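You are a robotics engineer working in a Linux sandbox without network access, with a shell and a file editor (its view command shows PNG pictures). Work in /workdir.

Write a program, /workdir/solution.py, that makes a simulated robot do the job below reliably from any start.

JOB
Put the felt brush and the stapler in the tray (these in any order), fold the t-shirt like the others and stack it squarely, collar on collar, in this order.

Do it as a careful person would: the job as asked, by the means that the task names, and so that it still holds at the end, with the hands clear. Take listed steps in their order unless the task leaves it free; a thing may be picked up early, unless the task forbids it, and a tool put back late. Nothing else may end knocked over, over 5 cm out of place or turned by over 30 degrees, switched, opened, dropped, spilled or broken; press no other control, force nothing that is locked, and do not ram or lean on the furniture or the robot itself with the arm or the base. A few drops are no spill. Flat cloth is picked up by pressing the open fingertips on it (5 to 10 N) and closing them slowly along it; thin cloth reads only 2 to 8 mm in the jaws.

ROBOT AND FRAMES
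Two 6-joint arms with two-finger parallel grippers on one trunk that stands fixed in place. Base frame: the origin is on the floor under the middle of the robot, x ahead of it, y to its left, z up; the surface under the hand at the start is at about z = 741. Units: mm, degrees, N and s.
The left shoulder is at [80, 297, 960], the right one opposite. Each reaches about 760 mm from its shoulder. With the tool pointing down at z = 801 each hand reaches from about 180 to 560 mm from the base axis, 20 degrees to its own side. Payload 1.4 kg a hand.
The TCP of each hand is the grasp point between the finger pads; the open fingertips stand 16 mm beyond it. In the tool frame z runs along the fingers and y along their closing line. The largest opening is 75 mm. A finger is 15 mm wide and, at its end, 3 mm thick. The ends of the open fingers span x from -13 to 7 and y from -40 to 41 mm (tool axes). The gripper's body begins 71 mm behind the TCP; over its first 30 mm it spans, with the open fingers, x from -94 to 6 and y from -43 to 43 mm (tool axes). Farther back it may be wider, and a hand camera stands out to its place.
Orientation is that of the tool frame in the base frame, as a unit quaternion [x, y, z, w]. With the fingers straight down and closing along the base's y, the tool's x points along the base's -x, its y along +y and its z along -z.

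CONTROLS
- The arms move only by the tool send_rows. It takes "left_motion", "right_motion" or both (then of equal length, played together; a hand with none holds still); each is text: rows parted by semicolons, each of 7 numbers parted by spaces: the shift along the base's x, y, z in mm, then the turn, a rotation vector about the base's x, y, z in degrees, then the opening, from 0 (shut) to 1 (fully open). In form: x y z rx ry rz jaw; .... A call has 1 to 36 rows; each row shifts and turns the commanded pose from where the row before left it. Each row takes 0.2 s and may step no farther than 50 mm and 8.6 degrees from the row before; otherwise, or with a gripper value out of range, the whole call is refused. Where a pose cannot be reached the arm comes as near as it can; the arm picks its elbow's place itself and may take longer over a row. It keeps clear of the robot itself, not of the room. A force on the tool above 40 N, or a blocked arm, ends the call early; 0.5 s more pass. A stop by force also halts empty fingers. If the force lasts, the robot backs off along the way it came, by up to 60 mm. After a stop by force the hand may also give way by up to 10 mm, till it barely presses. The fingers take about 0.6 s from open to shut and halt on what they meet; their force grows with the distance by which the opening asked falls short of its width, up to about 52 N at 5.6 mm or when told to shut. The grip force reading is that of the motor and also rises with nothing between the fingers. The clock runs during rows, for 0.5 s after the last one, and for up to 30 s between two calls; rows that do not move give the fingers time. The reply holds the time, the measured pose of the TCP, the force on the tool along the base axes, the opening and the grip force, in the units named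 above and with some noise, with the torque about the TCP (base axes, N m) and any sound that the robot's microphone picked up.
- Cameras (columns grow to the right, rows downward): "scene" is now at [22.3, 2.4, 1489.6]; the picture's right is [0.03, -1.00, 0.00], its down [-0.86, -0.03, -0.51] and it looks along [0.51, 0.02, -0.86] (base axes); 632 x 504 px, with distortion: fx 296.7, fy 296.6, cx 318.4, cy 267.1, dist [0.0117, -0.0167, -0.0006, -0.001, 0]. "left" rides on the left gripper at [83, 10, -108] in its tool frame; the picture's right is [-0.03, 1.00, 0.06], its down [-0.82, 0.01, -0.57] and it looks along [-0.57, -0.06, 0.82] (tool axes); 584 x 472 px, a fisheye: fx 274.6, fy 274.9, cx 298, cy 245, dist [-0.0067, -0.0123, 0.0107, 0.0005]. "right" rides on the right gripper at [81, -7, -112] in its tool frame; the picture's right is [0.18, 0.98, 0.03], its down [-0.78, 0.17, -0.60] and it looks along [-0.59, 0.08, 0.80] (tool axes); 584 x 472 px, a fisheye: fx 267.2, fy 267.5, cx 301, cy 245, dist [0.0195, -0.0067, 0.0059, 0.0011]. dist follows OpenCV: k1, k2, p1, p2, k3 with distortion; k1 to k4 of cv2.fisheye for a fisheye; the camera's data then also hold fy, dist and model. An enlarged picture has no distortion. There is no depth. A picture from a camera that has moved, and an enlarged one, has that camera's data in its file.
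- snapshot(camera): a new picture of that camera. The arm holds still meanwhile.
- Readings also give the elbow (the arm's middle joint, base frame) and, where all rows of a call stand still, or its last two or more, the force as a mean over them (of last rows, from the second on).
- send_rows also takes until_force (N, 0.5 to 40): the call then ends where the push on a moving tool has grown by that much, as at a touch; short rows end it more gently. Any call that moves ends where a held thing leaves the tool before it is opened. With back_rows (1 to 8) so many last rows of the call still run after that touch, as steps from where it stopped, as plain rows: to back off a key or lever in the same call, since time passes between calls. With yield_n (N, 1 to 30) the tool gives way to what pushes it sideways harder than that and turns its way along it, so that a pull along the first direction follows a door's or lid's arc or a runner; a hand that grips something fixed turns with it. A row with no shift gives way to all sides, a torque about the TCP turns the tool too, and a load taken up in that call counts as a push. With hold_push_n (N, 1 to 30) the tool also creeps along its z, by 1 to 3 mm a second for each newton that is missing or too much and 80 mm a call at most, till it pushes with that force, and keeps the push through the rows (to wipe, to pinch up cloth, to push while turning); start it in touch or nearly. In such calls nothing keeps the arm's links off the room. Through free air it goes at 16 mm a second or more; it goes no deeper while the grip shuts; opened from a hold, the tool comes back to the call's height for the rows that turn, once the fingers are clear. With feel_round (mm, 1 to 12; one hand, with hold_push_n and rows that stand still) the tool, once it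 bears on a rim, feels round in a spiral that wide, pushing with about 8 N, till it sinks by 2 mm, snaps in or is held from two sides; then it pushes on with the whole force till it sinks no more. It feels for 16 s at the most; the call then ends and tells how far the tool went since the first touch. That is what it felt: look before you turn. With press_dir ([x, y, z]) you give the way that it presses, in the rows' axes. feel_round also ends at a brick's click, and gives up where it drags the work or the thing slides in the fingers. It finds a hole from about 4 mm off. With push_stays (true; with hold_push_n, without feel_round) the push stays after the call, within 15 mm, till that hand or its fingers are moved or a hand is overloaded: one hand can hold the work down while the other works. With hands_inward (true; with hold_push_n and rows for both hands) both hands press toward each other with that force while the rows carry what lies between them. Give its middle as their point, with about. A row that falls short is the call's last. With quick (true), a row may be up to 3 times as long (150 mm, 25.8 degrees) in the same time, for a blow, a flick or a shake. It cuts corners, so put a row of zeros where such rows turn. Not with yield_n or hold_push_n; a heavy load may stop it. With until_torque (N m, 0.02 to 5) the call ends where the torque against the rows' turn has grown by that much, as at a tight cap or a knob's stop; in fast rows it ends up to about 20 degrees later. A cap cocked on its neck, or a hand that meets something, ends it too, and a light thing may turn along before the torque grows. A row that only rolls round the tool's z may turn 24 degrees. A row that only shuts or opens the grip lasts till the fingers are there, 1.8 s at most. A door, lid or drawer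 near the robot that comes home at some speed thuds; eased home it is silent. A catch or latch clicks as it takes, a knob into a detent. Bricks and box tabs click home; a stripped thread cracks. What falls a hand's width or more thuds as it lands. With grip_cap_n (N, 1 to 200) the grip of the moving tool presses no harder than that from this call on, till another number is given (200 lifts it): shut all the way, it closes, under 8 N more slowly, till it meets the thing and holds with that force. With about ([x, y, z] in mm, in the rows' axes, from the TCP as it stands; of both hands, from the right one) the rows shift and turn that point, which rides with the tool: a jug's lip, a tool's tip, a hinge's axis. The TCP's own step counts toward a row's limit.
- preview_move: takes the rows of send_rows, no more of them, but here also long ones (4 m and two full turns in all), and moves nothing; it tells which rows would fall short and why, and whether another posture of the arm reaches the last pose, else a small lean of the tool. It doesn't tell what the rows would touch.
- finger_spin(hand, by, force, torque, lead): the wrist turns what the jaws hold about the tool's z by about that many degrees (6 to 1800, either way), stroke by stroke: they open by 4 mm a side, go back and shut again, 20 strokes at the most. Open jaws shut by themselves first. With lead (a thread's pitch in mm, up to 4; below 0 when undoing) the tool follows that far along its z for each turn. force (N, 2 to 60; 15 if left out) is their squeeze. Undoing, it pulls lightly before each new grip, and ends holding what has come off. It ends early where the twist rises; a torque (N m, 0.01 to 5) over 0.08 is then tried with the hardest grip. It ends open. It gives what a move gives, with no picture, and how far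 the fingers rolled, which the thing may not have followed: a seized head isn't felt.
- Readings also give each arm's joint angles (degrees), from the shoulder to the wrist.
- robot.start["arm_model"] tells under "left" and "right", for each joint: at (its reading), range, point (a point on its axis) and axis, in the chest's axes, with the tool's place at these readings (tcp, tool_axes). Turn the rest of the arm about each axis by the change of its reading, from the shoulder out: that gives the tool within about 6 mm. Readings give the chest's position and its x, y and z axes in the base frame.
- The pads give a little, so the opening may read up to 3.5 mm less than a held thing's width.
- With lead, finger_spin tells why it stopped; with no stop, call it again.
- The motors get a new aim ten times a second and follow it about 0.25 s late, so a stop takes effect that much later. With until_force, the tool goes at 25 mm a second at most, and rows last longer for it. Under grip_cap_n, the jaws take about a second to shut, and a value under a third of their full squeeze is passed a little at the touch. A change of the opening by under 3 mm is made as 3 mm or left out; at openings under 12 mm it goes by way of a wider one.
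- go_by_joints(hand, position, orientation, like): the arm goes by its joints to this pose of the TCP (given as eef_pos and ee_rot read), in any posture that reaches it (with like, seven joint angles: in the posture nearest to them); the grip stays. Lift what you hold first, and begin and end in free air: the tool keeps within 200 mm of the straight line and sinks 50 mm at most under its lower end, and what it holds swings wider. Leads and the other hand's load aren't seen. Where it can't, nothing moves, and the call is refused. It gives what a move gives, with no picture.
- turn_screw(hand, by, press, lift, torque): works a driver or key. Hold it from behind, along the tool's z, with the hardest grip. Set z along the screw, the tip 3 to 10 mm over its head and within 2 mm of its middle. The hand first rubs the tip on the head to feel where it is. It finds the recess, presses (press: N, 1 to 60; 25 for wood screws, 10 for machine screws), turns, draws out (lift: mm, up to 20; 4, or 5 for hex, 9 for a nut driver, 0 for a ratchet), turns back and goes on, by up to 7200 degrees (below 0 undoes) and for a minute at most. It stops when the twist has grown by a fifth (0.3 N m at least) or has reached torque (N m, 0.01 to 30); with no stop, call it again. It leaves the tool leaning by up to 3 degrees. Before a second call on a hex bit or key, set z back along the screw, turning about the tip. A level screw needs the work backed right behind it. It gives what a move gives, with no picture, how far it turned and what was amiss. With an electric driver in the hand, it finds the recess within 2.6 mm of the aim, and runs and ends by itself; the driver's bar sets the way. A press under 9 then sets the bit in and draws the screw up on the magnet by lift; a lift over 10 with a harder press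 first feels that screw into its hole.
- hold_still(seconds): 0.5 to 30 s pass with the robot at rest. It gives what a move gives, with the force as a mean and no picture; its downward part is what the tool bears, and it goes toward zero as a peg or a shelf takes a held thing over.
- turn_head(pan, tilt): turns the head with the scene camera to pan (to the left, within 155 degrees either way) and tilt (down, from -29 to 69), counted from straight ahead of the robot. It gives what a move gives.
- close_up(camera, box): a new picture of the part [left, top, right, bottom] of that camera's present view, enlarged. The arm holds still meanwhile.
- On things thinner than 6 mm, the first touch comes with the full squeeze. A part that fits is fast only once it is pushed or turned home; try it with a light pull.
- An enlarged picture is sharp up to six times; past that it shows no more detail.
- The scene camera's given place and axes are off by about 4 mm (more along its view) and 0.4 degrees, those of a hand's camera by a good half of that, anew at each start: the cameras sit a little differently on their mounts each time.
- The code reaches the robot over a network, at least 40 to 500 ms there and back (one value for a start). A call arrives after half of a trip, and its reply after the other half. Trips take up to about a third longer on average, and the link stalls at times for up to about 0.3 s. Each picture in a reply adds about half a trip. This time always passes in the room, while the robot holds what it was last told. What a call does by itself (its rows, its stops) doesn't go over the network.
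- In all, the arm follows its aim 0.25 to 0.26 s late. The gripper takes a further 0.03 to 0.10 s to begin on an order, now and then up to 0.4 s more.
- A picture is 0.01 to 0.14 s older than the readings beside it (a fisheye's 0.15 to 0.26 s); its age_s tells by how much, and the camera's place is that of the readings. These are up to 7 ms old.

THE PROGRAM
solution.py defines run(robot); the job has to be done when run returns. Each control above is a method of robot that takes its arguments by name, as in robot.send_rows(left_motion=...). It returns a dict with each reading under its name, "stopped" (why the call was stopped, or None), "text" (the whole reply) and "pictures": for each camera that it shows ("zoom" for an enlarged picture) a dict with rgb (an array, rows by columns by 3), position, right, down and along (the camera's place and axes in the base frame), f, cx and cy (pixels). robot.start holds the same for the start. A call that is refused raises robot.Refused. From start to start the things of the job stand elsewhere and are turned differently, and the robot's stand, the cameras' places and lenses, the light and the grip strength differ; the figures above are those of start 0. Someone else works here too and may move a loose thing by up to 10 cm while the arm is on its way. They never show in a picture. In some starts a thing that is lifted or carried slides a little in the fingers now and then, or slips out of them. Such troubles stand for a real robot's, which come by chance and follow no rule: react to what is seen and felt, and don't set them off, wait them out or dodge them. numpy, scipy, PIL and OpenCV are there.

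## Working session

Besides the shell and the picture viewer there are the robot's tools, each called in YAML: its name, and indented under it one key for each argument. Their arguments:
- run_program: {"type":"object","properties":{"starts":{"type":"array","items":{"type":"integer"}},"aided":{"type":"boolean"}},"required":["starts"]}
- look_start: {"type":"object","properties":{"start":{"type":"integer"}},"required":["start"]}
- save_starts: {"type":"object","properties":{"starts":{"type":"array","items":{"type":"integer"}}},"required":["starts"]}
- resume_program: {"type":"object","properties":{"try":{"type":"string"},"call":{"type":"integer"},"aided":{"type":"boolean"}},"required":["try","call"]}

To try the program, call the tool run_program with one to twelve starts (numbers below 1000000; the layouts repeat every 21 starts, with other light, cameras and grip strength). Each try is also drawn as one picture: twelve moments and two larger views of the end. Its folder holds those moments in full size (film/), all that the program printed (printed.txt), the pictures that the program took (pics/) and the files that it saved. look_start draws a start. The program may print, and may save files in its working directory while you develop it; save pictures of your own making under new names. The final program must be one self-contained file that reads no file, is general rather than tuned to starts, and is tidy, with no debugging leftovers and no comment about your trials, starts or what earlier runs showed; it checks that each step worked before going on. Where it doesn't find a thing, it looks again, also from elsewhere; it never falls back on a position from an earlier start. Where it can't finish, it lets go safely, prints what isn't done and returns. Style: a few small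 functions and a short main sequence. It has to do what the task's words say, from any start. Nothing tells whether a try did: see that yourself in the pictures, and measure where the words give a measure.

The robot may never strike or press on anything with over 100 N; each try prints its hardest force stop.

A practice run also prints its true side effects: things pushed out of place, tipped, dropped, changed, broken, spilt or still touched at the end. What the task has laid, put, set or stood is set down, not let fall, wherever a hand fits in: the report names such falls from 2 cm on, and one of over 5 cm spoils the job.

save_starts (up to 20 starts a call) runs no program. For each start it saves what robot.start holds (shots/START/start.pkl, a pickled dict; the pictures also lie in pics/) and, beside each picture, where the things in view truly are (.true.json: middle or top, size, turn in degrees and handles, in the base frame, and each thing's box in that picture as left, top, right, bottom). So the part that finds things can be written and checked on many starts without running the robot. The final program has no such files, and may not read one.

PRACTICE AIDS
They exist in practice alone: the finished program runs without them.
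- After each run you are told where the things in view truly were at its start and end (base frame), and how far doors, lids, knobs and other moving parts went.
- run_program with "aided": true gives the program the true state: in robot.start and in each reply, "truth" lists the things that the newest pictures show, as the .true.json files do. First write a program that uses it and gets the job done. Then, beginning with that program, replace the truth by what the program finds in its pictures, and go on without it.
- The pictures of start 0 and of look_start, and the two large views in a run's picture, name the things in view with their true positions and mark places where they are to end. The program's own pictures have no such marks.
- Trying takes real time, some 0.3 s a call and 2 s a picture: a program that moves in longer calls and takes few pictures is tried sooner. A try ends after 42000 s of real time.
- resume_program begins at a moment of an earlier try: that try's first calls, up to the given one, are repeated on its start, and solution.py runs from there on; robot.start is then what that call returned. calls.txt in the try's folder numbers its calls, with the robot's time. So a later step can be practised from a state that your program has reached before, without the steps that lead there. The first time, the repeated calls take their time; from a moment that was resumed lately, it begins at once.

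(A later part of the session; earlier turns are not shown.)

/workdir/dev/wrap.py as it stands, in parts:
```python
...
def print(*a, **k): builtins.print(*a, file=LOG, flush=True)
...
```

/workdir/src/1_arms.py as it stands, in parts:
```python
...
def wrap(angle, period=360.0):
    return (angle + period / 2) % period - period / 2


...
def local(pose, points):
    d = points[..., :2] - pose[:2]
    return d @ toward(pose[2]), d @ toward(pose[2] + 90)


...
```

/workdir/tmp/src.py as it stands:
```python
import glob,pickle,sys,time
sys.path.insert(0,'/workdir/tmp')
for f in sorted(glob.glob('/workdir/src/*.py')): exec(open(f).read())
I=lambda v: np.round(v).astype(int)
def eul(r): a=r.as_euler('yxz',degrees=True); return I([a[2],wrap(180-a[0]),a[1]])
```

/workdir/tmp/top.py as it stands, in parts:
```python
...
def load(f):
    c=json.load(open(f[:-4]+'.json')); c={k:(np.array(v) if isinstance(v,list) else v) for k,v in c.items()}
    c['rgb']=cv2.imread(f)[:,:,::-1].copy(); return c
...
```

```bash
cd /workdir && cat src/3_things.py src/4_pile.py
```

```text
# ---------------------------------------------------------------- brush and stapler
def plan_grasp(hand, thing, goal, rise, boxes):
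    """The best pair of hand poses that take the thing and set it down at the pose goal, higher by rise."""
    u, depth, flip, skew, lean, roll = combinations(
        np.linspace(-1, 1, 9) * (thing.length / 2 - 20), [6, 12, 18], [0, 180], np.arange(-32, 33, 8),
        np.arange(-15, 61, 5), np.arange(-24, 25, 8)).T
    take, put = tool(thing.pose[2] + flip + skew, lean, roll), tool(goal[2], lean)
    start = at(placed(thing.pose, np.where(flip, -u, u), 0), thing.top - 11) + take.apply(columns(0, 0, depth))
    end = at(placed(goal, u, 0), thing.top - 11 + rise) + put.apply(columns(0, 0, depth))
    play, room = hand_gap(start, take, FULL, [thing]), hand_gap(start, take, FULL, boxes)
    usable = (play > 5) & (room > 2) & reaches(hand, start, take) & reaches(hand, end, put)
    cost = 0.5 * abs(u) - 1.5 * depth + 0.6 * abs(skew) + 0.2 * abs(lean) + abs(roll) - 2 * play - 2 * np.minimum(room, 6)
    best = int(np.argmin(np.where(usable, cost, np.inf)))
    return (hand, (start[best], take[best]), (end[best], put[best])) if usable.any() else None


def flat_spot(cam, z, table):
    """The smoothest place that both hands reach."""
    shade = np.log(cv2.GaussianBlur(top_view(cam, z)[..., 1] / table[1], (0, 0), 1.5))
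    creases = cv2.blur(np.hypot(*np.gradient(shade)) ** 2, (50, 90))
    allowed = (abs(GRID - [370, 0]) < [35, 120]).all(-1)
    return GRID[allowed][creases[allowed].argmin()]


def still_there(arms, hand, thing):
    view = top_view(arms.robot.snapshot(camera=hand)["pictures"][hand], thing.top - 8)
    warm = grown(warm_mask(view, table_colour(view), 0.35), 10)
    return lookup(warm, placed(thing.pose, np.linspace(-0.4, 0.4, 20) * thing.length, 0)).mean() > 0.65


def carry_thing(arms, thing, hand, take, put, look_again):
    """Take the thing and carry it low to its goal; where that fails it is brought back."""
    (start, rot), (end, end_rot) = take, put
    swung = BASE[hand] + (0.75 * norm(start[:2] - BASE[hand]) + 0.25 * norm(end[:2] - BASE[hand])) * toward(
        heading((start + end)[:2] / 2 - BASE[hand]))
    way = [(at(p, start[2] + 44), r) for p, r in (take, (swung, Rot.concatenate([rot, end_rot]).mean()), put)]
    ready = arms.travel({hand: (start + 25 * UP - rot.apply([0, 0, 45]), rot)}, FULL)
    if not ready or (look_again and not still_there(arms, hand, thing)):
        return
    if arms.move({hand: [take]}, 14) and arms.tip(hand)[2] < start[2] + 10:
        arms.grip([hand], 0, 2)
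    if 22 < arms.width(hand) < 62:
        arms.shift({hand: 40 * UP})
        there = arms.move({hand: way}, 28) and arms.move({hand: [put]}, 10) and arms.tip(hand)[2] < end[2] + 16
        if not there and arms.width(hand) > 22:
            arms.shift({hand: 40 * UP})
            arms.move({hand: [*way[::-1], take]}, 20)
    arms.grip([hand], max(arms.width(hand), thing.width) + 10, 2)
    arms.shift({hand: 75 * UP})


def put_in_tray(arms, scene, name, pile):
    """Bring a thing to its side of the tray; by way of the middle where the right hand cannot do it in one go."""
    fit, others, side = {"the brush": (fit_brush, 1, -1), "the stapler": (fit_stapler, 0, 1)}[name]
    delivered, last = False, None

    def locate(view):
        tray = find_tray(*view)
        masks = loose_things(*view, tray) if tray else []
        if len(masks) > others:
            rough = masks[-1 - others]
            return tray, fit(*scene.close_up(GRID[rough].mean(0), 140), rough), flat_spot(*view)
        return (tray, None, None) if tray and delivered else None

    for _ in range(9):
        tray, thing, middle = scene.find(name, locate)
        if thing is None:
            return
        aside = 26 if side > 0 else 41 - tray.width / 2
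        routes = [("right", at(placed(tray.pose, u * (tray.length - thing.length), aside), tray.pose[2]), 5) for u in (0.05, 0.2)]
        routes += [(hand, at(middle, -turn * SIDE[hand]), 3) for hand in ("right", "left") for turn in (0, 20, 40)]
        plan = next(filter(None, (plan_grasp(hand, thing, goal, rise, scene.boxes(tray, pile)) for hand, goal, rise in routes)), None)
        if plan is None:
            raise Stuck(name + " is out of reach")
        carry_thing(arms, thing, *plan, look_again=last is None or norm(thing.pose[:2] - last) > 10)
        delivered, last = tray.gap(at(plan[2][0], 0)) < 0, thing.pose[:2]
        arms.park()
    raise Stuck(name + " did not get into the tray")


# ---------------------------------------------------------------- sliding the pile
# The hand's turn, lean and roll, and their cost. Fingers that lean outward would catch what lies on the pile.
PUSH_STYLES = [(turn, lean, roll, cost + 15 * abs(roll)) for roll in (0, 8, -8)
               for turn, lean, cost in ((180, -22, 0), (180, -11, 20), (0, 46, 50), (180, 0, 60), (180, 12, 200))]
PUSH_COST = 100.0
RUN_UP = 45.0


def along_arc(start, end, part):
    """The pose part of the way from start to end at a steady rate of turning."""
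    turn = (end - start)[..., 2] + 1e-6
    chord = (end - start)[..., :2]
    length = norm(chord) * np.sin(np.radians(turn * part / 2)) / np.sin(np.radians(turn / 2))
    return at(start[..., :2] + columns(length) * toward(heading(chord) + turn * (part - 1) / 2), start[..., 2] + turn * part)


def pusher(poses, contact, z, back=0.0):
    """The left hand's pose with its open fingertips against a side of the pile's lowest shirt."""
    normal, half, offset, turn, lean, roll = np.moveaxis(contact, -1, 0)
    facing = at(placed(poses, 8, 4), poses[..., 2] + normal)
    tip = placed(facing, np.minimum(0.4 * abs(lean), 9) - half - 5 - back, offset)
    return at(tip, z + 7 + 0.06 * abs(lean) + 0.4 * abs(roll)), tool(facing[..., 2] + turn, lean, roll)


def plan_pushes(start, end, z, room, styles):
    """Cost and contact of the single pushes between these poses; room maps the distance to what must not be touched.

    The pile follows the two fingertips as long as the line of the force passes between them
    and meets its side squarely enough for friction to hold.
    """
    start, end = np.broadcast_arrays(start, end)
    change = end - start
    way = heading(change) - (start + end)[:, 2] / 2
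    slant = wrap(way, 90)
    normal, length = np.round(way - slant), norm(change[:, :2]) + 1e-6
    half = np.where(normal % 180, PACKET[1], PACKET[0]) / 2
    line = -(np.radians(change[:, 2]) / length * 100.0 ** 2 + half * np.sin(np.radians(slant))) / np.cos(np.radians(slant))
    offset = np.sign(line) * np.minimum(abs(line), sum(PACKET) / 2 - half - 76)
    cost, contact = np.full(len(start), np.inf), columns(normal, half, offset, 0, 0, 0)
    waiting = np.flatnonzero((abs(slant) < 25) & (abs(line - offset) < 24))
    poses = along_arc(start[waiting], end[waiting], np.linspace(0, 1, 5)[:, None])
    rim = placed(poses[1:, :, None], *(combinations([-1, 0, 1], [-1, 0, 1]) * PACKET / 2).T)
    waiting = waiting[(lookup(room, rim) > 6).all((0, 2)) & (poses[..., 0] > np.minimum(poses[[0, -1], :, 0].min(0), 320) - 10).all(0)]
    for *style, extra in sorted(styles, key=lambda style: style[3]):
        contact[waiting, 3:], fine = style, waiting
        for part, back in ((0, 20), (0.5, 0), (1, 0), (1, 25)):
            if len(fine):
                tip, rot = pusher(along_arc(start[fine], end[fine], part), contact[fine], z, back)
                fine = fine[reaches("left", tip, rot) & (lookup(room, tip) > 50)]
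        cost[fine], waiting = PUSH_COST + extra, np.setdiff1d(waiting, fine)
    return cost + 0.5 * length + 0.12 * slant ** 2 + 3 * abs(line - offset), contact


def plan_slide(start, goals, *setting):
    """Cost and poses of the best way to push the pile to one of the goals (pose, cost), in up to three pushes."""
    ends, dice = np.vstack([start, goals[:, :3]]), np.random.default_rng(0)
    low, high = ends.min(0) - [70, 90, 12], ends.max(0) + [90, 25, 12]
    routes, costs, options = start[None, None], np.zeros(1), []
    while len(routes) and len(options) < 3:
        last = [costs + plan_pushes(routes[:, -1], goal[:3], *setting)[0] + goal[3] for goal in goals]
        goal, route = np.unravel_index(np.argmin(last), np.shape(last))
        options.append((last[goal][route], [*routes[route, 1:], goals[goal, :3]]))
        route, stops = dice.integers(len(routes), size=20000), dice.uniform(low, high, (20000, 1, 3))
        costs = costs[route] + plan_pushes(routes[route, -1], stops[:, 0], *setting)[0]
        kept = costs < min(option[0] for option in options) - PUSH_COST
        routes, costs = np.hstack([routes[route], stops])[kept], costs[kept]
    return min(options, key=lambda option: option[0])


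def push_pile(arms, start, end, z, *setting):
    contact = plan_pushes(start, end[None], z, *setting)[1][0]
    tip, rot = pusher(start, contact, z, RUN_UP)
    if arms.travel({"left": (tip + 30 * UP, rot)}, FULL):
        arms.move({"left": [(tip, rot)] + [pusher(along_arc(start, end, part), contact, z) for part in np.linspace(0, 1, 7)]}, 16)
        arms.move({"left": [(arms.tip("left") + at(-30 * toward(end[2] + contact[0]), 8), arms.rot("left"))]})
    arms.park(["left"])


def slide_pile(arms, scene, pose, goals, locate, *setting):
    """Push the pile till it is near one of the goals; gives its pose and how far that is from the goal."""
    for count in range(8):
        off = norm((goals[:, :3] - pose) * [1, 1, 1.5]).min()
        cost, route = plan_slide(pose, goals, scene.z, *setting) if off > 6 + 3 * count and count < 7 else (np.inf, [])
        if cost == np.inf:
            return pose, off
        push_pile(arms, pose, route[0], scene.z, *setting)
        pose = scene.find("the pile", lambda view: locate(view, route[0][2]))
```

```bash
cd /workdir && cat src/5_shirt.py; cat dev/wrap.py; cat build.sh
```

```text
# ---------------------------------------------------------------- the shirt
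SLANT = 62.0  # heading of shirt and pile for the last fold, at which the hands stand side by side
CROSS_FOLD = 244.0  # from the hem
SIDE_FOLD = 102.0  # from the middle


def pinch(arms, z, spots, openings, least):
    """Press the open fingertips on the cloth at each hand's (place, orientation) and close them till all hold it."""
    if not arms.travel({hand: (at(xy, z + 32), rot) for hand, (xy, rot) in spots.items()}, openings[0]):
        raise Stuck("the hands do not get to the shirt")
    for opening in openings:
        arms.opening.update({hand: opening for hand in spots})
        arms.move({hand: [(at(xy, z + 28), rot), (at(xy, z), rot)] for hand, (xy, rot) in spots.items()}, 15)
        arms.press(spots, 7)
        arms.grip(spots, 0, hold_push_n=7, press_dir=[0, 0, -1])
        arms.shift({hand: 40 * UP for hand in spots}, 2)
        spots = {hand: spot for hand, spot in spots.items() if arms.width(hand) < least[hand]}
        if not spots:
            return
        arms.grip(spots, opening)
    raise Stuck("the fingers get no hold of the shirt")


def carry_shirt(arms, paths, step):
    if not arms.move(paths, step, 14) or min(arms.width(hand) for hand in SIDE) < 0.8:
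        raise Stuck("the shirt could not be carried to its place")


def let_go(arms):
    arms.grip(SIDE, 21)
    for hand in ("right", "left"):
        arms.move({hand: [(arms.tip(hand) + 45 * UP - arms.rot(hand).apply([0, 0, 20]), arms.rot(hand))]})
        arms.park([hand])


def fold_in_half(arms, scene):
    """Lift the shirt across its middle and lay it down slanted, beside the tray, with its lower half underneath."""
    tray, hem, _ = scene.find("the tray, the shirt and its pile", find_layout)
    across = {hand: 158.0 * side for hand, side in SIDE.items()}
    start, end = at(placed(hem, CROSS_FOLD, 0), hem[2]), np.array([402.0, -190.0, SLANT])
    end[1] += max(local(end, tray.corners())[0].max() + 15, 0) / np.sin(np.radians(SLANT))
    yaw = {hand: max(start[2] - 90, heading(placed(start, 0, v) - BASE[hand]) - 100) for hand, v in across.items()}
    pinch(arms, scene.z, {hand: (placed(start, 0, v), tool(yaw[hand])) for hand, v in across.items()}, (48, 60, 72, 72),
          {"left": 1.3, "right": 1.3})
    ahead = at(placed(end, 295, 0), SLANT)
    line = [(start + (ahead - start) * part, 280 - 20 * part, part) for part in np.linspace(0, 1, 6)]
    line += [(at(placed(end, 55, 0), SLANT), 40, 1), (end, 18, 1)]
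    carry_shirt(arms, {hand: [(at(placed(pose, 0, v), scene.z + height), tool(yaw[hand] + (SLANT - 90 - yaw[hand]) * part))
                              for pose, height, part in line] for hand, v in across.items()}, 28)
    let_go(arms)
    return at(placed(end, 75, 0), SLANT)


def find_half(scene, rough):
    """The print's pose on the halved shirt, the shirt's mask, and how far it extends below and above the print."""
    def locate(view):
        chest = find_print(scene.close_up(rough, 190)[0], scene.z + 14, scene.table, rough)
        if chest is None:
            return None
        u, v = local(chest, GRID)
        mask = blobs(cloth_mask(top_view(view[0], scene.z + 8), scene.table) & (abs(u - 45) < 165) & (abs(v) < 290), 0)[0]
        return chest, mask, np.percentile(u[mask & (abs(abs(v) - 80) < 30)], [0.5, 99.5])

    return scene.find("the halved shirt", locate)


def folding_places(half):
    """Poses of the pile beyond the halved shirt at which both hands can fold on it, each with a cost."""
    chest, _, (_, far) = half
    poses = combinations(np.arange(410, 441, 15), np.arange(225, 361, 15), SLANT + np.array([-5, 0, 5]))
    gap = np.min([local(chest, placed(poses, -PACKET[0] / 2, side * PACKET[1] / 2))[0] for side in (1, -1)], 0) - far
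    return columns(*poses.T, 2 * abs(poses[:, 0] - 415) + 2 * gap)[(gap > min(20, gap.max() - 1)) & (gap < max(85, gap.min() + 1))]


def fold_onto_pile(arms, scene, half, pile):
    """Lift the halved shirt along one side fold; lay its other side on the pile, and the rest back over it."""
    chest, _, (near, far) = half
    along, lean = {"right": near + 22, "left": 446 - PRINT[0]}, {"right": 27, "left": -12}
    pinch(arms, scene.z + 5, {hand: (placed(chest, u, SIDE_FOLD), tool(chest[2], lean[hand])) for hand, u in along.items()},
          (44, 56, 68, 75), {"right": 2.5, "left": 3.3})
    goal = at(placed(pile, -(near + far) / 2, 0), pile[2])
    lifting = [(chest, 40, 110, 0), (chest, 30, 360, 15), (goal, 72, 370, 15)]
    laying = [(goal, -140, 188, 0), (goal, -100, 195, 0), (goal, -45, 150, 8), (goal, 40, 70, 20), (goal, 88, 30, 20)]
    for line in (lifting, laying):
        carry_shirt(arms, {hand: [(at(placed(pose, u - 2 * SIDE[hand], v), scene.z + PILE_TOP + height), tool(pose[2], lean[hand], -roll))
                                  for pose, v, height, roll in line] for hand, u in along.items()}, 26)
        arms.rest(2)
    let_go(arms)


def fold_and_stack(arms, scene):
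    home = scene.find("the tray, the shirt and its pile", find_layout)[2].pose
    half = find_half(scene, fold_in_half(arms, scene))
    shirt = grown(half[1], 6)

    def locate_pile(view, angle):
        return find_pile(*view, shirt, angle)

    pile = scene.find("the pile", lambda view: locate_pile(view, home[2]))
    pile, off = slide_pile(arms, scene, pile, folding_places(half), locate_pile, distance(half[1]), PUSH_STYLES)
    fold_onto_pile(arms, scene, half, pile)
    nothing = np.zeros_like(shirt)
    seen = scene.find("the pile", lambda view: find_pile(*view, nothing, pile[2], STACK))
    scene.close_up(pile, 200)

    def locate_stack(view, angle):
        stack = find_pile(*view, nothing, angle, STACK)
        return None if stack is None else at(placed(stack, *local(seen, pile)), stack[2] + pile[2] - seen[2])

    goals = [*home, 0] + combinations([-14, -6], [-6, 6], [-4, 0, 4], [0])
    pile, off = slide_pile(arms, scene, pile, goals, locate_stack, distance(nothing), [style for style in PUSH_STYLES if style[1] != 12])
    scene.close_up(pile, 200)


def run(robot):
    arms, scene = Arms(robot), Scene(robot)
    arms.park()
    touch_table(arms, scene)
    pile = scene.find("the tray, the shirt and its pile", find_layout)[2]
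    put_in_tray(arms, scene, "the brush", pile)
    put_in_tray(arms, scene, "the stapler", pile)
    fold_and_stack(arms, scene)


# ================================================================ development wrapper
import time, re, os, builtins, traceback, pickle
T0 = time.time()
START = int(re.search(r'_start(\d+)', os.getcwd()).group(1)) if '_start' in os.getcwd() else -1
LOG = open('log.txt', 'w')
def print(*a, **k): builtins.print(*a, file=LOG, flush=True)
def short(v):
    if isinstance(v, Rot):
        a = v.as_euler('yxz', degrees=True); return 'R(%.0f,%.0f,%.0f)' % (a[2], wrap(180 - a[0]), a[1])
    if isinstance(v, np.ndarray):
        return '<%s>' % 'x'.join(map(str, v.shape)) if v.size > 12 else '[' + ' '.join('%.1f' % x if abs(x) < 100 else '%.0f' % x for x in v.ravel()) + ']'
    if isinstance(v, dict): return 'cam' if 'rgb' in v else '{' + ', '.join('%s:%s' % (k[0], short(x)) for k, x in v.items()) + '}'
    if isinstance(v, (list, tuple)): return '(' + ', '.join(short(x) for x in v) + ')'
    if isinstance(v, float): return '%.1f' % v
    if isinstance(v, (str, int, bool, np.bool_, type(None))): return str(v)
    return '.'
class Proxy:
    def __init__(s, r): s.r, s.start, s.Refused, s.n, s.pic, s.seen = r, r.start, r.Refused, 0, 0, {}
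    def __getattr__(s, name):
        def call(**k):
            if name == 'hold_still' and 'truth' in s.start and s.high:
                for i in range(3):
                    t = [t for t in s.r.snapshot(camera='scene')['truth'] if t['name'] == 't-shirt']; s.n += 2
                    if t: print('   HANG', t[0]['own_corners'][1:3])
                    s.r.hold_still(seconds=0.5)
                s.snapshot(camera='scene')
            s.n += 1
            r = getattr(s.r, name)(**k)
            o = '  #%d t%.1f r%.0f %s' % (s.n, r.get('t', -1), time.time() - T0, name[:5])
            for h in SIDE:
                if h + '_motion' in k:
                    s.high = r[h + '_eef_pos'][2] > 1000
                    q = Rot.from_quat(r[h + '_ee_rot'])
                    o += ' | %s n%d %s %s F%s w%.1f' % (h[0], k[h + '_motion'].count(';') + 1, short(r[h + '_eef_pos'] + q.apply([0, 0, 16])), short(q), np.round(r[h + '_force']).astype(int), r[h + '_width'])
            if name in ('snapshot', 'close_up'):
                o += ' ' + k['camera']
                for c in r['pictures'].values(): pickle.dump(dict(c, truth=r.get('truth')), open('cam%03d.pkl' % s.n, 'wb'))
                for t in r.get('truth') or []:
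                    if 'centre' in t and t['name'] in ('stapler', 'felt brush', 'tray', 'folded t-shirt', 't-shirt'):
                        key = t['name'] + ('%d' % (t['centre'][2] // 1) if 'folded' in t['name'] else '')
                        d = '%s y%.0f%s' % (short(np.array(t['centre'], float)), wrap(t.get('yaw', 0) + (90 if t['name'][0] == 't' or 'fold' in t['name'] else 0)), ' TILT%d' % t['tilt'] if t.get('tilt', 0) > 4 else '')
                        if 'corners' in t: d += ' top%d' % t['top_z']
                        if s.seen.get(key) != d: o += ' [T %s %s]' % (t['name'][:6], d)
                        s.seen[key] = d
            elif name != 'turn_head':
                extra = [l for l in r['text'].split('\n') if not re.match(r'(t:|left_|right_|chest|head pan|\w+ joints allow)', l)]
                o += ' ' + re.sub(r'stops so far: \d+|out of reach, approached as far as the arm can', '', ' '.join(extra))[:220]
            print(o)
            r = dict(r); r.pop('truth', None)
            return r
        return call
def traced(name):
    f = globals()[name]
    def g(*a, **k):
        t = time.process_time()
        slow = any(isinstance(x, Arms) for x in a)
        if slow: print('>', name, short([x for x in a if short(x) != '.']))
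        r = f(*a, **k)
        print('<' if slow else '=', name, short(r), 'cpu%.1f' % (time.process_time() - t))
        return r
    globals()[name] = g
for _n in 'find_tray find_shirt find_pile find_print find_fingertips fit_brush fit_stapler touch_table plan_grasp still_there carry_thing put_in_tray plan_slide push_pile slide_pile pinch fold_in_half find_half fold_onto_pile'.split() + globals().get('MORE', []):
    if _n in globals(): traced(_n)
_run = globals().get('stage', run)
def run(robot):
    try: _run(Proxy(robot))
    except Exception: print(traceback.format_exc()); builtins.print('EXC', traceback.format_exc().strip().split('\n')[-1])
#!/bin/bash
# build.sh [stage]  (no argument: final; "all": whole job with logging)
cd /workdir
if [ -z "$1" ]; then cat src/*.py > solution.py
elif [ "$1" = all ]; then cat src/*.py dev/wrap.py > solution.py
else cat src/*.py dev/s_$1.py dev/wrap.py > solution.py; fi
python3 -m py_compile solution.py && wc -l solution.py
```

```bash
cd /workdir && ls runs | tail -15; cat tmp/tv.py; cat tmp/mont.py; cat runs/014_start107/log.txt | cut -c1-260 | tail -75
```

```text
012_start2
013_start1
013_start2
014_start105
014_start107
014_start108
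014_start110
014_start112
014_start113
014_start115
014_start119
014_start120
014_start122
014_start123
014_start125
"""tv.py out cols size  run:call[:x,y,half] ...   top views with truth overlay"""
import sys,glob,pickle,re
for f in sorted(glob.glob('/workdir/src/*.py')): exec(open(f).read())
from PIL import Image, ImageDraw
def tv(spec,size):
    p=spec.split(':'); d='/workdir/runs/'+p[0]; 
    f=sorted(glob.glob(d+'/cam*.pkl'))[int(p[1])] if int(p[1])<0 else d+'/cam%03d.pkl'%int(p[1])
    cam=pickle.load(open(f,'rb')); T=cam.get('truth') or []
    piles=sorted([t for t in T if t['name']=='folded t-shirt'],key=lambda t:-t['centre'][2]); sh=[t for t in T if t['name']=='t-shirt']
    if len(p)>2: x,y,h=map(float,p[2].split(',')); z=790
    else: x,y,z=sh[0]['centre']; h=260
    g=columns(*np.meshgrid(np.linspace(x+h,x-h,size),np.linspace(y+h,y-h,size),indexing='ij'))
    uv=project(cam,at(g,z)).astype(np.float32)
    im=cv2.remap(np.float32(cam['rgb']),uv[...,0],uv[...,1],cv2.INTER_CUBIC); im=(im.clip(0,255)/255)**0.6*255
    I=Image.fromarray(np.uint8(im)); D=ImageDraw.Draw(I)
    P=lambda q:[((y+h-b)/(2*h)*size,(x+h-a)/(2*h)*size) for a,b in cast(cam,np.array(q,float),z)]
    for t in piles[:1]: D.polygon(P(at(Box(np.array([*t['centre'][:2],t['yaw']+90]),244,215,0).corners(),t['centre'][2]+10)),outline=(255,255,0))
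    for t in sh:
        for q,c in zip(P(t['own_corners']+[t['neck']]),['red','red','blue','blue','magenta']): D.ellipse([q[0]-2,q[1]-2,q[0]+2,q[1]+2],fill=c)
    D.text((3,3),spec,fill=(255,0,0)); return I
if __name__=='__main__':
    cols,size=int(sys.argv[2]),int(sys.argv[3]); ims=[tv(s,size) for s in sys.argv[4:]]
    W=Image.new('RGB',(size*cols,size*((len(ims)+cols-1)//cols)))
    for k,i in enumerate(ims): W.paste(i,(size*(k%cols),size*(k//cols)))
    W.save(sys.argv[1])
import sys
from PIL import Image, ImageDraw
def mont(out,files,cols,w=632):
    ims=[Image.open(f).convert('RGB') for f in files]
    h=max(int(i.height*w/i.width) for i in ims)
    W=Image.new('RGB',(w*cols,h*((len(ims)+cols-1)//cols)))
    for k,i in enumerate(ims):
        i=i.resize((w,int(i.height*w/i.width)),Image.LANCZOS)
        ImageDraw.Draw(i).text((3,3),files[k][-44:],fill=(255,255,0))
        W.paste(i,(w*(k%cols),h*(k//cols)))
    W.save(out)
if __name__=='__main__':
    mont(sys.argv[1],sys.argv[4:],int(sys.argv[2]),int(sys.argv[3]))
= plan_slide (458.9, ([428 300 49.0], [410 285 57.0])) cpu4.9
> push_pile ([334 467 5.6], [428 300 49.0], 748.2, <435x755>, ((180, -22, 0, 0), (180, -11, 0, 20), (0, 46, 0, 50), (180, 0, 0, 60), (180, 12, 0, 200), (180, -22, 8, 120), (180, -11, 8, 140), (0, 46, 8, 170), (180, 0, 8, 180), (180, 12, 8, 320), (180, -22, -8,
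  #74 t157.7 r817 send_ | l n12 [283 615 788] R(96,-23,-0) F[-3 -7  1] w75.0 
  #75 t163.0 r826 send_ | l n23 [322 347 753] R(139,-21,0) F[0 2 0] w75.0 
  #76 t164.1 r828 send_ | l n2 [301 365 762] R(139,-21,0) F[ 2  0 -2] w75.0 
  #77 t169.4 r832 send_ | l n23 [171 561 945] R(60,-0,0) F[-1 -1 -1] w45.0 
< push_pile None cpu0.0
  #78 t-1.0 r833 snaps scene [T folded [420 293 779] y46] [T folded [424 301 759] y43]
= find_pile [421 291 44.5] cpu0.1
= plan_slide (370.4, ([437 309 46.8], [410 285 57.0])) cpu8.0
> push_pile ([421 291 44.5], [437 309 46.8], 748.2, <435x755>, ((180, -22, 0, 0), (180, -11, 0, 20), (0, 46, 0, 50), (180, 0, 0, 60), (180, 12, 0, 200), (180, -22, 8, 120), (180, -11, 8, 140), (0, 46, 8, 170), (180, 0, 8, 180), (180, 12, 8, 320), (180, -22, -8
  #79 t185.9 r854 send_ | l n35 [324 162 788] R(-135,-22,0) F[2 0 2] w75.0 
  #80 t188.8 r862 send_ | l n11 [372 216 754] R(-133,-22,-1) F[0 0 1] w75.0 
  #81 t189.9 r863 send_ | l n2 [354 195 761] R(-133,-22,-1) F[ 2 -1 -2] w75.0 
  #82 t197.8 r868 send_ | l n36 [171 559 950] R(60,-0,0) F[-1 -1 -2] w45.0 
< push_pile None cpu0.1
  #83 t-1.0 r869 snaps scene [T folded [442 309 779] y46] [T folded [446 317 759] y43]
= find_pile [443 307 44.8] cpu0.1
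= plan_slide (404.1, ([410 285 57.0])) cpu5.5
> push_pile ([443 307 44.8], [410 285 57.0], 748.2, <435x755>, ((180, -22, 0, 0), (180, -11, 0, 20), (0, 46, 0, 50), (180, 0, 0, 60), (180, 12, 0, 200), (180, -22, 8, 120), (180, -11, 8, 140), (0, 46, 8, 170), (180, 0, 8, 180), (180, 12, 8, 320), (180, -22, -8
  #84 t207.4 r881 send_ | l n13 [557 449 787] R(44,5,-11) F[-10  -5   0] w75.0 
  #85 t210.3 r885 send_ | l n11 [473 413 758] R(57,2,-9) F[ 6  4 -1] w75.0 
  #86 t211.4 r887 send_ | l n2 [483 435 767] R(57,0,-8) F[-4 -2  1] w75.0 
  #87 t214.9 r890 send_ | l n14 [170 559 942] R(60,-0,-0) F[ 0  0 -1] w45.0 
< push_pile None cpu0.0
  #88 t-1.0 r891 snaps scene [T folded [423 288 779] y56] [T folded [424 297 759] y53]
= find_pile [425 286 55.0] cpu0.1
< slide_pile ([425 286 55.0], 3.2) cpu18.8
> fold_onto_pile (([436 -113 58.0], <435x755>, [-79.4 171]), [425 286 55.0])
> pinch (753.2, {r:([319 -107], R(58,27,0)), l:([407 32.5], R(58,-12,0))}, (44, 56, 68, 75), {r:2.5, l:3.3})
  #89 t221.2 r895 send_ | l n26 [409 33.5 789] R(58,-12,-0) F[ 3 -1  0] w45.0 | r n26 [323 -108 785] R(58,27,-0) F[ 0 -1  1] w45.0 
  #90 t223.2 r936 send_ | l n3 [406 33.6 754] R(58,-12,0) F[-7  2  2] w45.1 | r n3 [322 -104 760] R(58,28,-0) F[ 0 -1  7] w43.0 
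  #91 t225.2 r996 send_ | l n3 [406 31.2 753] R(58,-13,-0) F[ 4 -1  2] w45.0 | r n3 [323 -105 759] R(58,28,-0) F[-1 -3 11] w43.0 
  #92 t226.9 r1054 send_ | l n3 [406 30.6 753] R(58,-13,-0) F[0 2 7] w42.2 | r n3 [323 -105 759] R(58,28,-0) F[-3 -2 10] w43.0 
  #93 t232.6 r1280 send_ | l n1 [406 26.7 752] R(58,-14,-1) F[-2  2  9] w4.5 | r n1 [328 -99.4 760] R(58,29,-1) F[-1 -1 10] w5.1 
  #94 t233.7 r1318 send_ | l n2 [401 30.7 763] R(58,-13,1) F[ 2 -1 -2] w4.5 | r n2 [319 -106 785] R(58,27,0) F[ 1  0 -3] w4.6 
< pinch None cpu0.2
  #95 t240.8 r1508 send_ | l n32 [398 373 1159] R(38,26,-40) F[-1 -3 -4] w4.2 | r n32 [306 241 1156] R(48,69,-4) F[-1 -6 -6] w4.6 
   HANG [[426.0, 468.0, 943.0], [414.0, 359.0, 826.0]]
   HANG [[437.0, 462.0, 941.0], [429.0, 350.0, 827.0]]
   HANG [[435.0, 463.0, 942.0], [425.0, 353.0, 826.0]]
  #102 t-1.0 r1601 snaps scene [T t-shir [374 324 1046] y90 top1184]
  #103 t248.2 r1654 hold_ 
  #104 t253.7 r1832 send_ | l n24 [392 388 825] R(54,-10,-21) F[4 2 1] w4.2 | r n24 [297 259 830] R(52,36,-18) F[ -2 -11   0] w4.6 
  #105 t256.4 r1927 hold_ 
  #106 t257.5 r1964 send_ | l n1 [392 388 824] R(54,-10,-21) F[0 0 0] w21.1 | r n1 [297 256 826] R(52,36,-18) F[-1 -4  0] w20.6 
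  #107 t258.8 r2004 send_ | r n3 [285 249 881] R(52,36,-18) F[-2 -6 -1] w20.6 
  #108 t265.1 r2166 send_ | r n27 [168 -560 949] R(-60,1,-0) F[-1  3 -1] w44.6 
  #109 t266.4 r2195 send_ | l n3 [386 395 884] R(54,-11,-21) F[ 1  0 -2] w21.1 
  #110 t269.5 r2200 send_ | l n11 [171 563 948] R(60,1,0) F[-1 -6 -2] w45.1 
< fold_onto_pile None cpu0.8
  #111 t-1.0 r2201 snaps scene [T t-shir [426 286 805] y90 top844]
= find_pile [434 288 55.8] cpu0.1
  #112 t-1.0 r2202 close scene
> slide_pile ([425 286 55.0], <12x4>, <435x755>, ((180, -22, 0, 0), (180, -11, 0, 20), (0, 46, 0, 50), (180, 0, 0, 60), (180, -22, 8, 120), (180, -11, 8, 140), (0, 46, 8, 170), (180, 0, 8, 180), (180, -22, -8, 120), (180, -11, -8, 140), (0, 46, -8, 170), (180,
= plan_slide (260.2, ([328 461 1.6])) cpu0.5
> push_pile ([425 286 55.0], [328 461 1.6], 748.2, <435x755>, ((180, -22, 0, 0), (180, -11, 0, 20), (0, 46, 0, 50), (180, 0, 0, 60), (180, -22, 8, 120), (180, -11, 8, 140), (0, 46, 8, 170), (180, 0, 8, 180), (180, -22, -8, 120), (180, -11, -8, 140), (0, 46, -8
  #113 t275.6 r2206 send_ | l n20 [529 168 787] R(-35,3,1) F[ 2 -1  0] w75.0 
  #114 t280.9 r2307 send_ | l n23 [300 343 754] R(-89,2,1) F[ 2 -1  0] w75.0 
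  #115 t282.0 r2317 send_ | l n2 [294 320 761] R(-88,0,-0) F[ 3  1 -3] w75.0 
  #116 t288.5 r2321 send_ | l n29 [170 560 944] R(60,-0,1) F[ 0 -1  0] w45.0 
< push_pile None cpu0.1
  #117 t-1.0 r2322 snaps scene [T t-shir [353 452 805] y90 top844] [T folded [352 456 779] y6] [T folded [366 457 759] y6]
= find_pile [358 454 7.0] cpu0.1
= plan_slide (180.8, ([328 461 5.6])) cpu0.2
> push_pile ([351 460 6.2], [328 461 5.6], 748.2, <435x755>, ((180, -22, 0, 0), (180, -11, 0, 20), (0, 46, 0, 50), (180, 0, 0, 60), (180, -22, 8, 120), (180, -11, 8, 140), (0, 46, 8, 170), (180, 0, 8, 180), (180, -22, -8, 120), (180, -11, -8, 140), (0, 46, -8,
  #118 t292.8 r2326 send_ | l n14 [533 460 791] R(6,6,1) F[-4 -2  1] w75.0 
  #119 t295.9 r2361 send_ | l n12 [473 455 750] R(6,1,-0) F[4 0 0] w75.0 
  #120 t296.9 r2383 send_ | l n2 [495 460 760] R(6,-0,0) F[-6 -2  0] w75.0 
  #121 t300.6 r2386 send_ | l n15 [170 561 945] R(60,0,0) F[1 1 1] w45.0 
< push_pile None cpu0.1
  #122 t-1.0 r2387 snaps scene [T t-shir [339 455 805] y90 top844] [T folded [339 459 779] y4] [T folded [353 458 759] y4]
= find_pile [346 458 5.5] cpu0.1
< slide_pile ([338 463 4.6], 10.9) cpu1.1
  #123 t-1.0 r2388 close scene
```

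```bash
cd /workdir && python3 tmp/tv.py tmp/a.png 3 520 014_start107:-1 014_start110:-1 014_start113:-1 014_start115:-1 014_start119:-1 014_start120:-1 014_start105:-1 014_start112:-1 014_start123:-1; ls runs/014_start107 runs/014_start107/film
```

```text
runs/014_start107:
calls.txt
cam003.pkl
cam008.pkl
cam015.pkl
cam018.pkl
cam019.pkl
cam020.pkl
cam022.pkl
cam031.pkl
cam032.pkl
cam033.pkl
cam035.pkl
cam044.pkl
cam045.pkl
cam047.pkl
cam056.pkl
cam057.pkl
cam058.pkl
cam071.pkl
cam072.pkl
cam073.pkl
cam078.pkl
cam083.pkl
cam088.pkl
cam102.pkl
cam111.pkl
cam112.pkl
cam117.pkl
cam122.pkl
cam123.pkl
film
film.png
log.txt
pics
printed.txt
solution.py

runs/014_start107/film:
00_0s.png
01_20s.png
02_48s.png
03_64s.png
04_91s.png
05_115s.png
06_148s.png
07_186s.png
08_215s.png
09_242s.png
10_289s.png
11_301s.png
```

View /workdir/tmp/a.png

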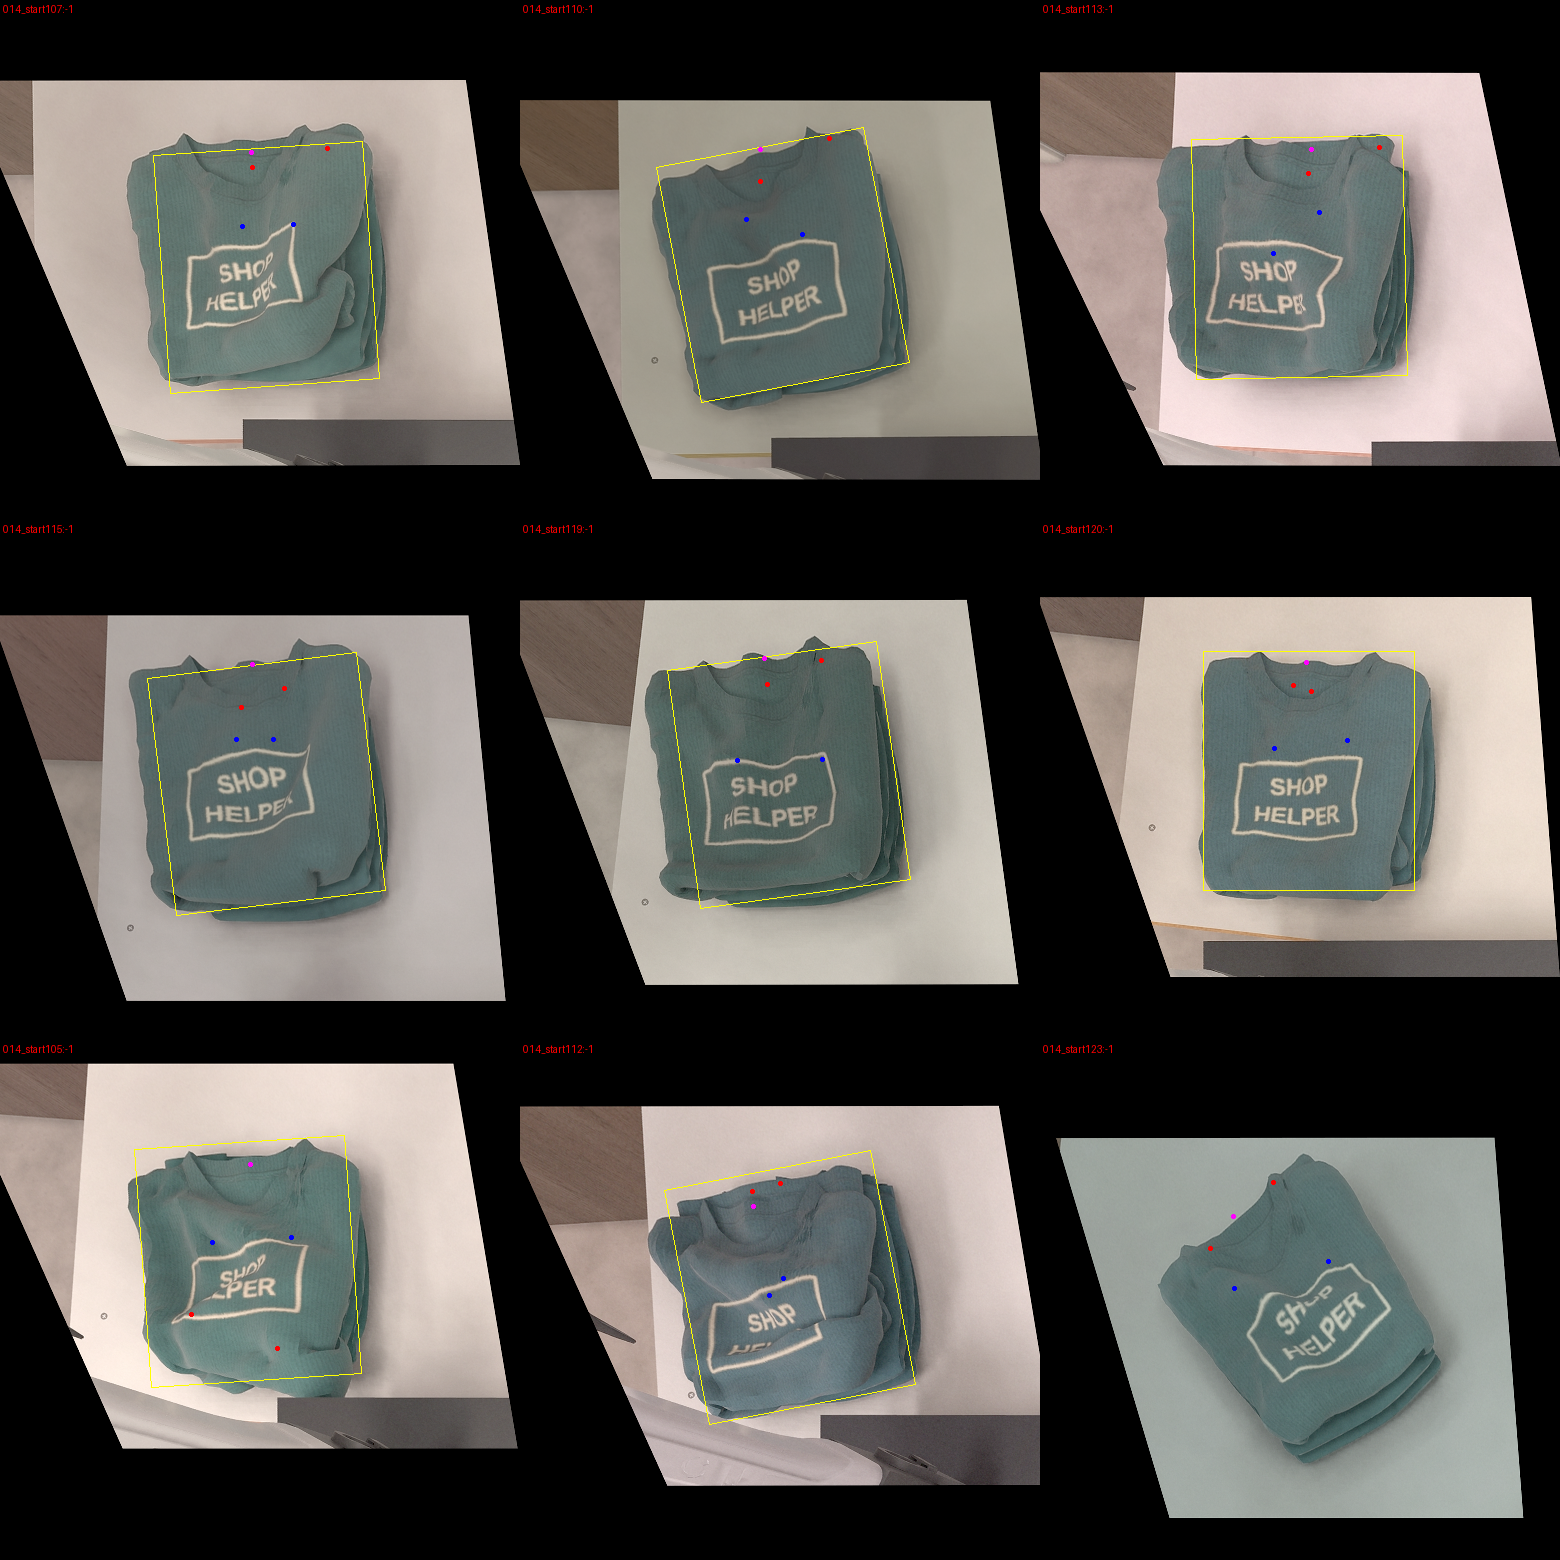

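```bash
cd /workdir && cat > tmp/neat.py <<'E'
import sys,glob,pickle
exec(open('/workdir/tmp/src.py').read())
for d in sorted(glob.glob('/workdir/runs/%s*'%sys.argv[1])):
    fs=sorted(glob.glob(d+'/cam*.pkl'))
    if not fs: continue
    T=pickle.load(open(fs[-1],'rb')).get('truth') or []
    piles=sorted([t for t in T if t['name']=='folded t-shirt'],key=lambda t:-t['centre'][2]); sh=[t for t in T if t['name']=='t-shirt']
    if not piles or not sh: continue
    p=np.array([*piles[0]['centre'][:2],wrap(piles[0]['yaw']+90)]); s=sh[0]
    L=lambda q:np.round(np.array(local(p,np.array(q,float))).T).astype(int).tolist()
    print(d[-8:],'c',L(s['centre']),'corners',L(s['corners']),'own',L(s['own_corners']),'neck',L(s['neck']),'top',s['top_z']-piles[0]['centre'][2]-10)
    if len(sys.argv)>2: print(s)
E
python3 tmp/neat.py 014; python3 tmp/neat.py 014_start110 x; cat runs/014_start110/printed.txt
```

```text
start105 c [-46, -20] corners [[-113, 71], [-155, -92], [90, -115], [81, 97]] own [[-96, -33], [-51, 60], [21, 35], [19, -49]] neck [97, -11] top 53.0
start107 c [0, -4] corners [[-122, 84], [-72, -91], [130, -104], [110, 97]] own [[102, 6], [127, -63], [43, 20], [30, -43]] neck [113, 2] top 55.0
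start108 c [82, -425] corners [[-180, -247], [-174, -612], [214, -698], [206, -149]] own [[-180, -247], [-174, -612], [214, -698], [206, -149]] neck [307, -422] top -34.0
start110 c [-2, -6] corners [[-129, 77], [-113, -81], [123, -106], [98, 99]] own [[86, 5], [123, -68], [51, 26], [15, -36]] neck [115, -4] top 36.0
start112 c [-20, 1] corners [[-125, 92], [-119, -67], [101, -91], [93, 93]] own [[101, 16], [106, -12], [-5, 21], [-11, -19]] neck [77, 9] top 57.0
start113 c [-9, -11] corners [[-126, 71], [-123, -89], [113, -111], [93, 99]] own [[84, -12], [114, -80], [3, 26], [43, -25]] neck [103, -23] top 41.0
start115 c [-4, -1] corners [[-125, 90], [-104, -81], [110, -116], [111, 109]] own [[79, 15], [93, -31], [47, 24], [31, -22]] neck [124, 0] top 47.0
start119 c [-12, 4] corners [[-111, 109], [-124, -79], [108, -102], [99, 99]] own [[92, 7], [109, -50], [21, 49], [4, -40]] neck [111, 2] top 40.0
start120 c [-16, 2] corners [[-130, 94], [-138, -71], [92, -112], [104, 101]] own [[86, 15], [80, -3], [22, 34], [19, -49]] neck [108, 1] top 42.0
start122 c [3, 84] corners [[-95, 149], [-62, 22], [146, 76], [97, 170]] own [[98, 98], [106, 152], [57, 52], [39, 113]] neck [119, 83] top 403.0
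start125 c [-3, 75] corners [[-108, 122], [-126, 70], [136, 47], [137, 69]] own [[106, 85], [138, 56], [59, 68], [6, 126]] neck [100, 59] top 404.0
start110 c [-2, -6] corners [[-129, 77], [-113, -81], [123, -106], [98, 99]] own [[86, 5], [123, -68], [51, 26], [15, -36]] neck [115, -4] top 36.0
{'name': 't-shirt', 'centre': [347.0, 466.0, 793.0], 'corners': [[207.0, 523.0, 789.0], [253.0, 371.0, 793.0], [489.0, 391.0, 781.0], [425.0, 588.0, 791.0]], 'top_z': 816.0, 'own_corners': [[432.0, 493.0, 782.0], [482.0, 429.0, 772.0], [393.0, 507.0, 782.0], [370.0, 440.0, 798.0]], 'lies_open': 0.27, 'neck': [462.0, 490.0, 786.0]}
```

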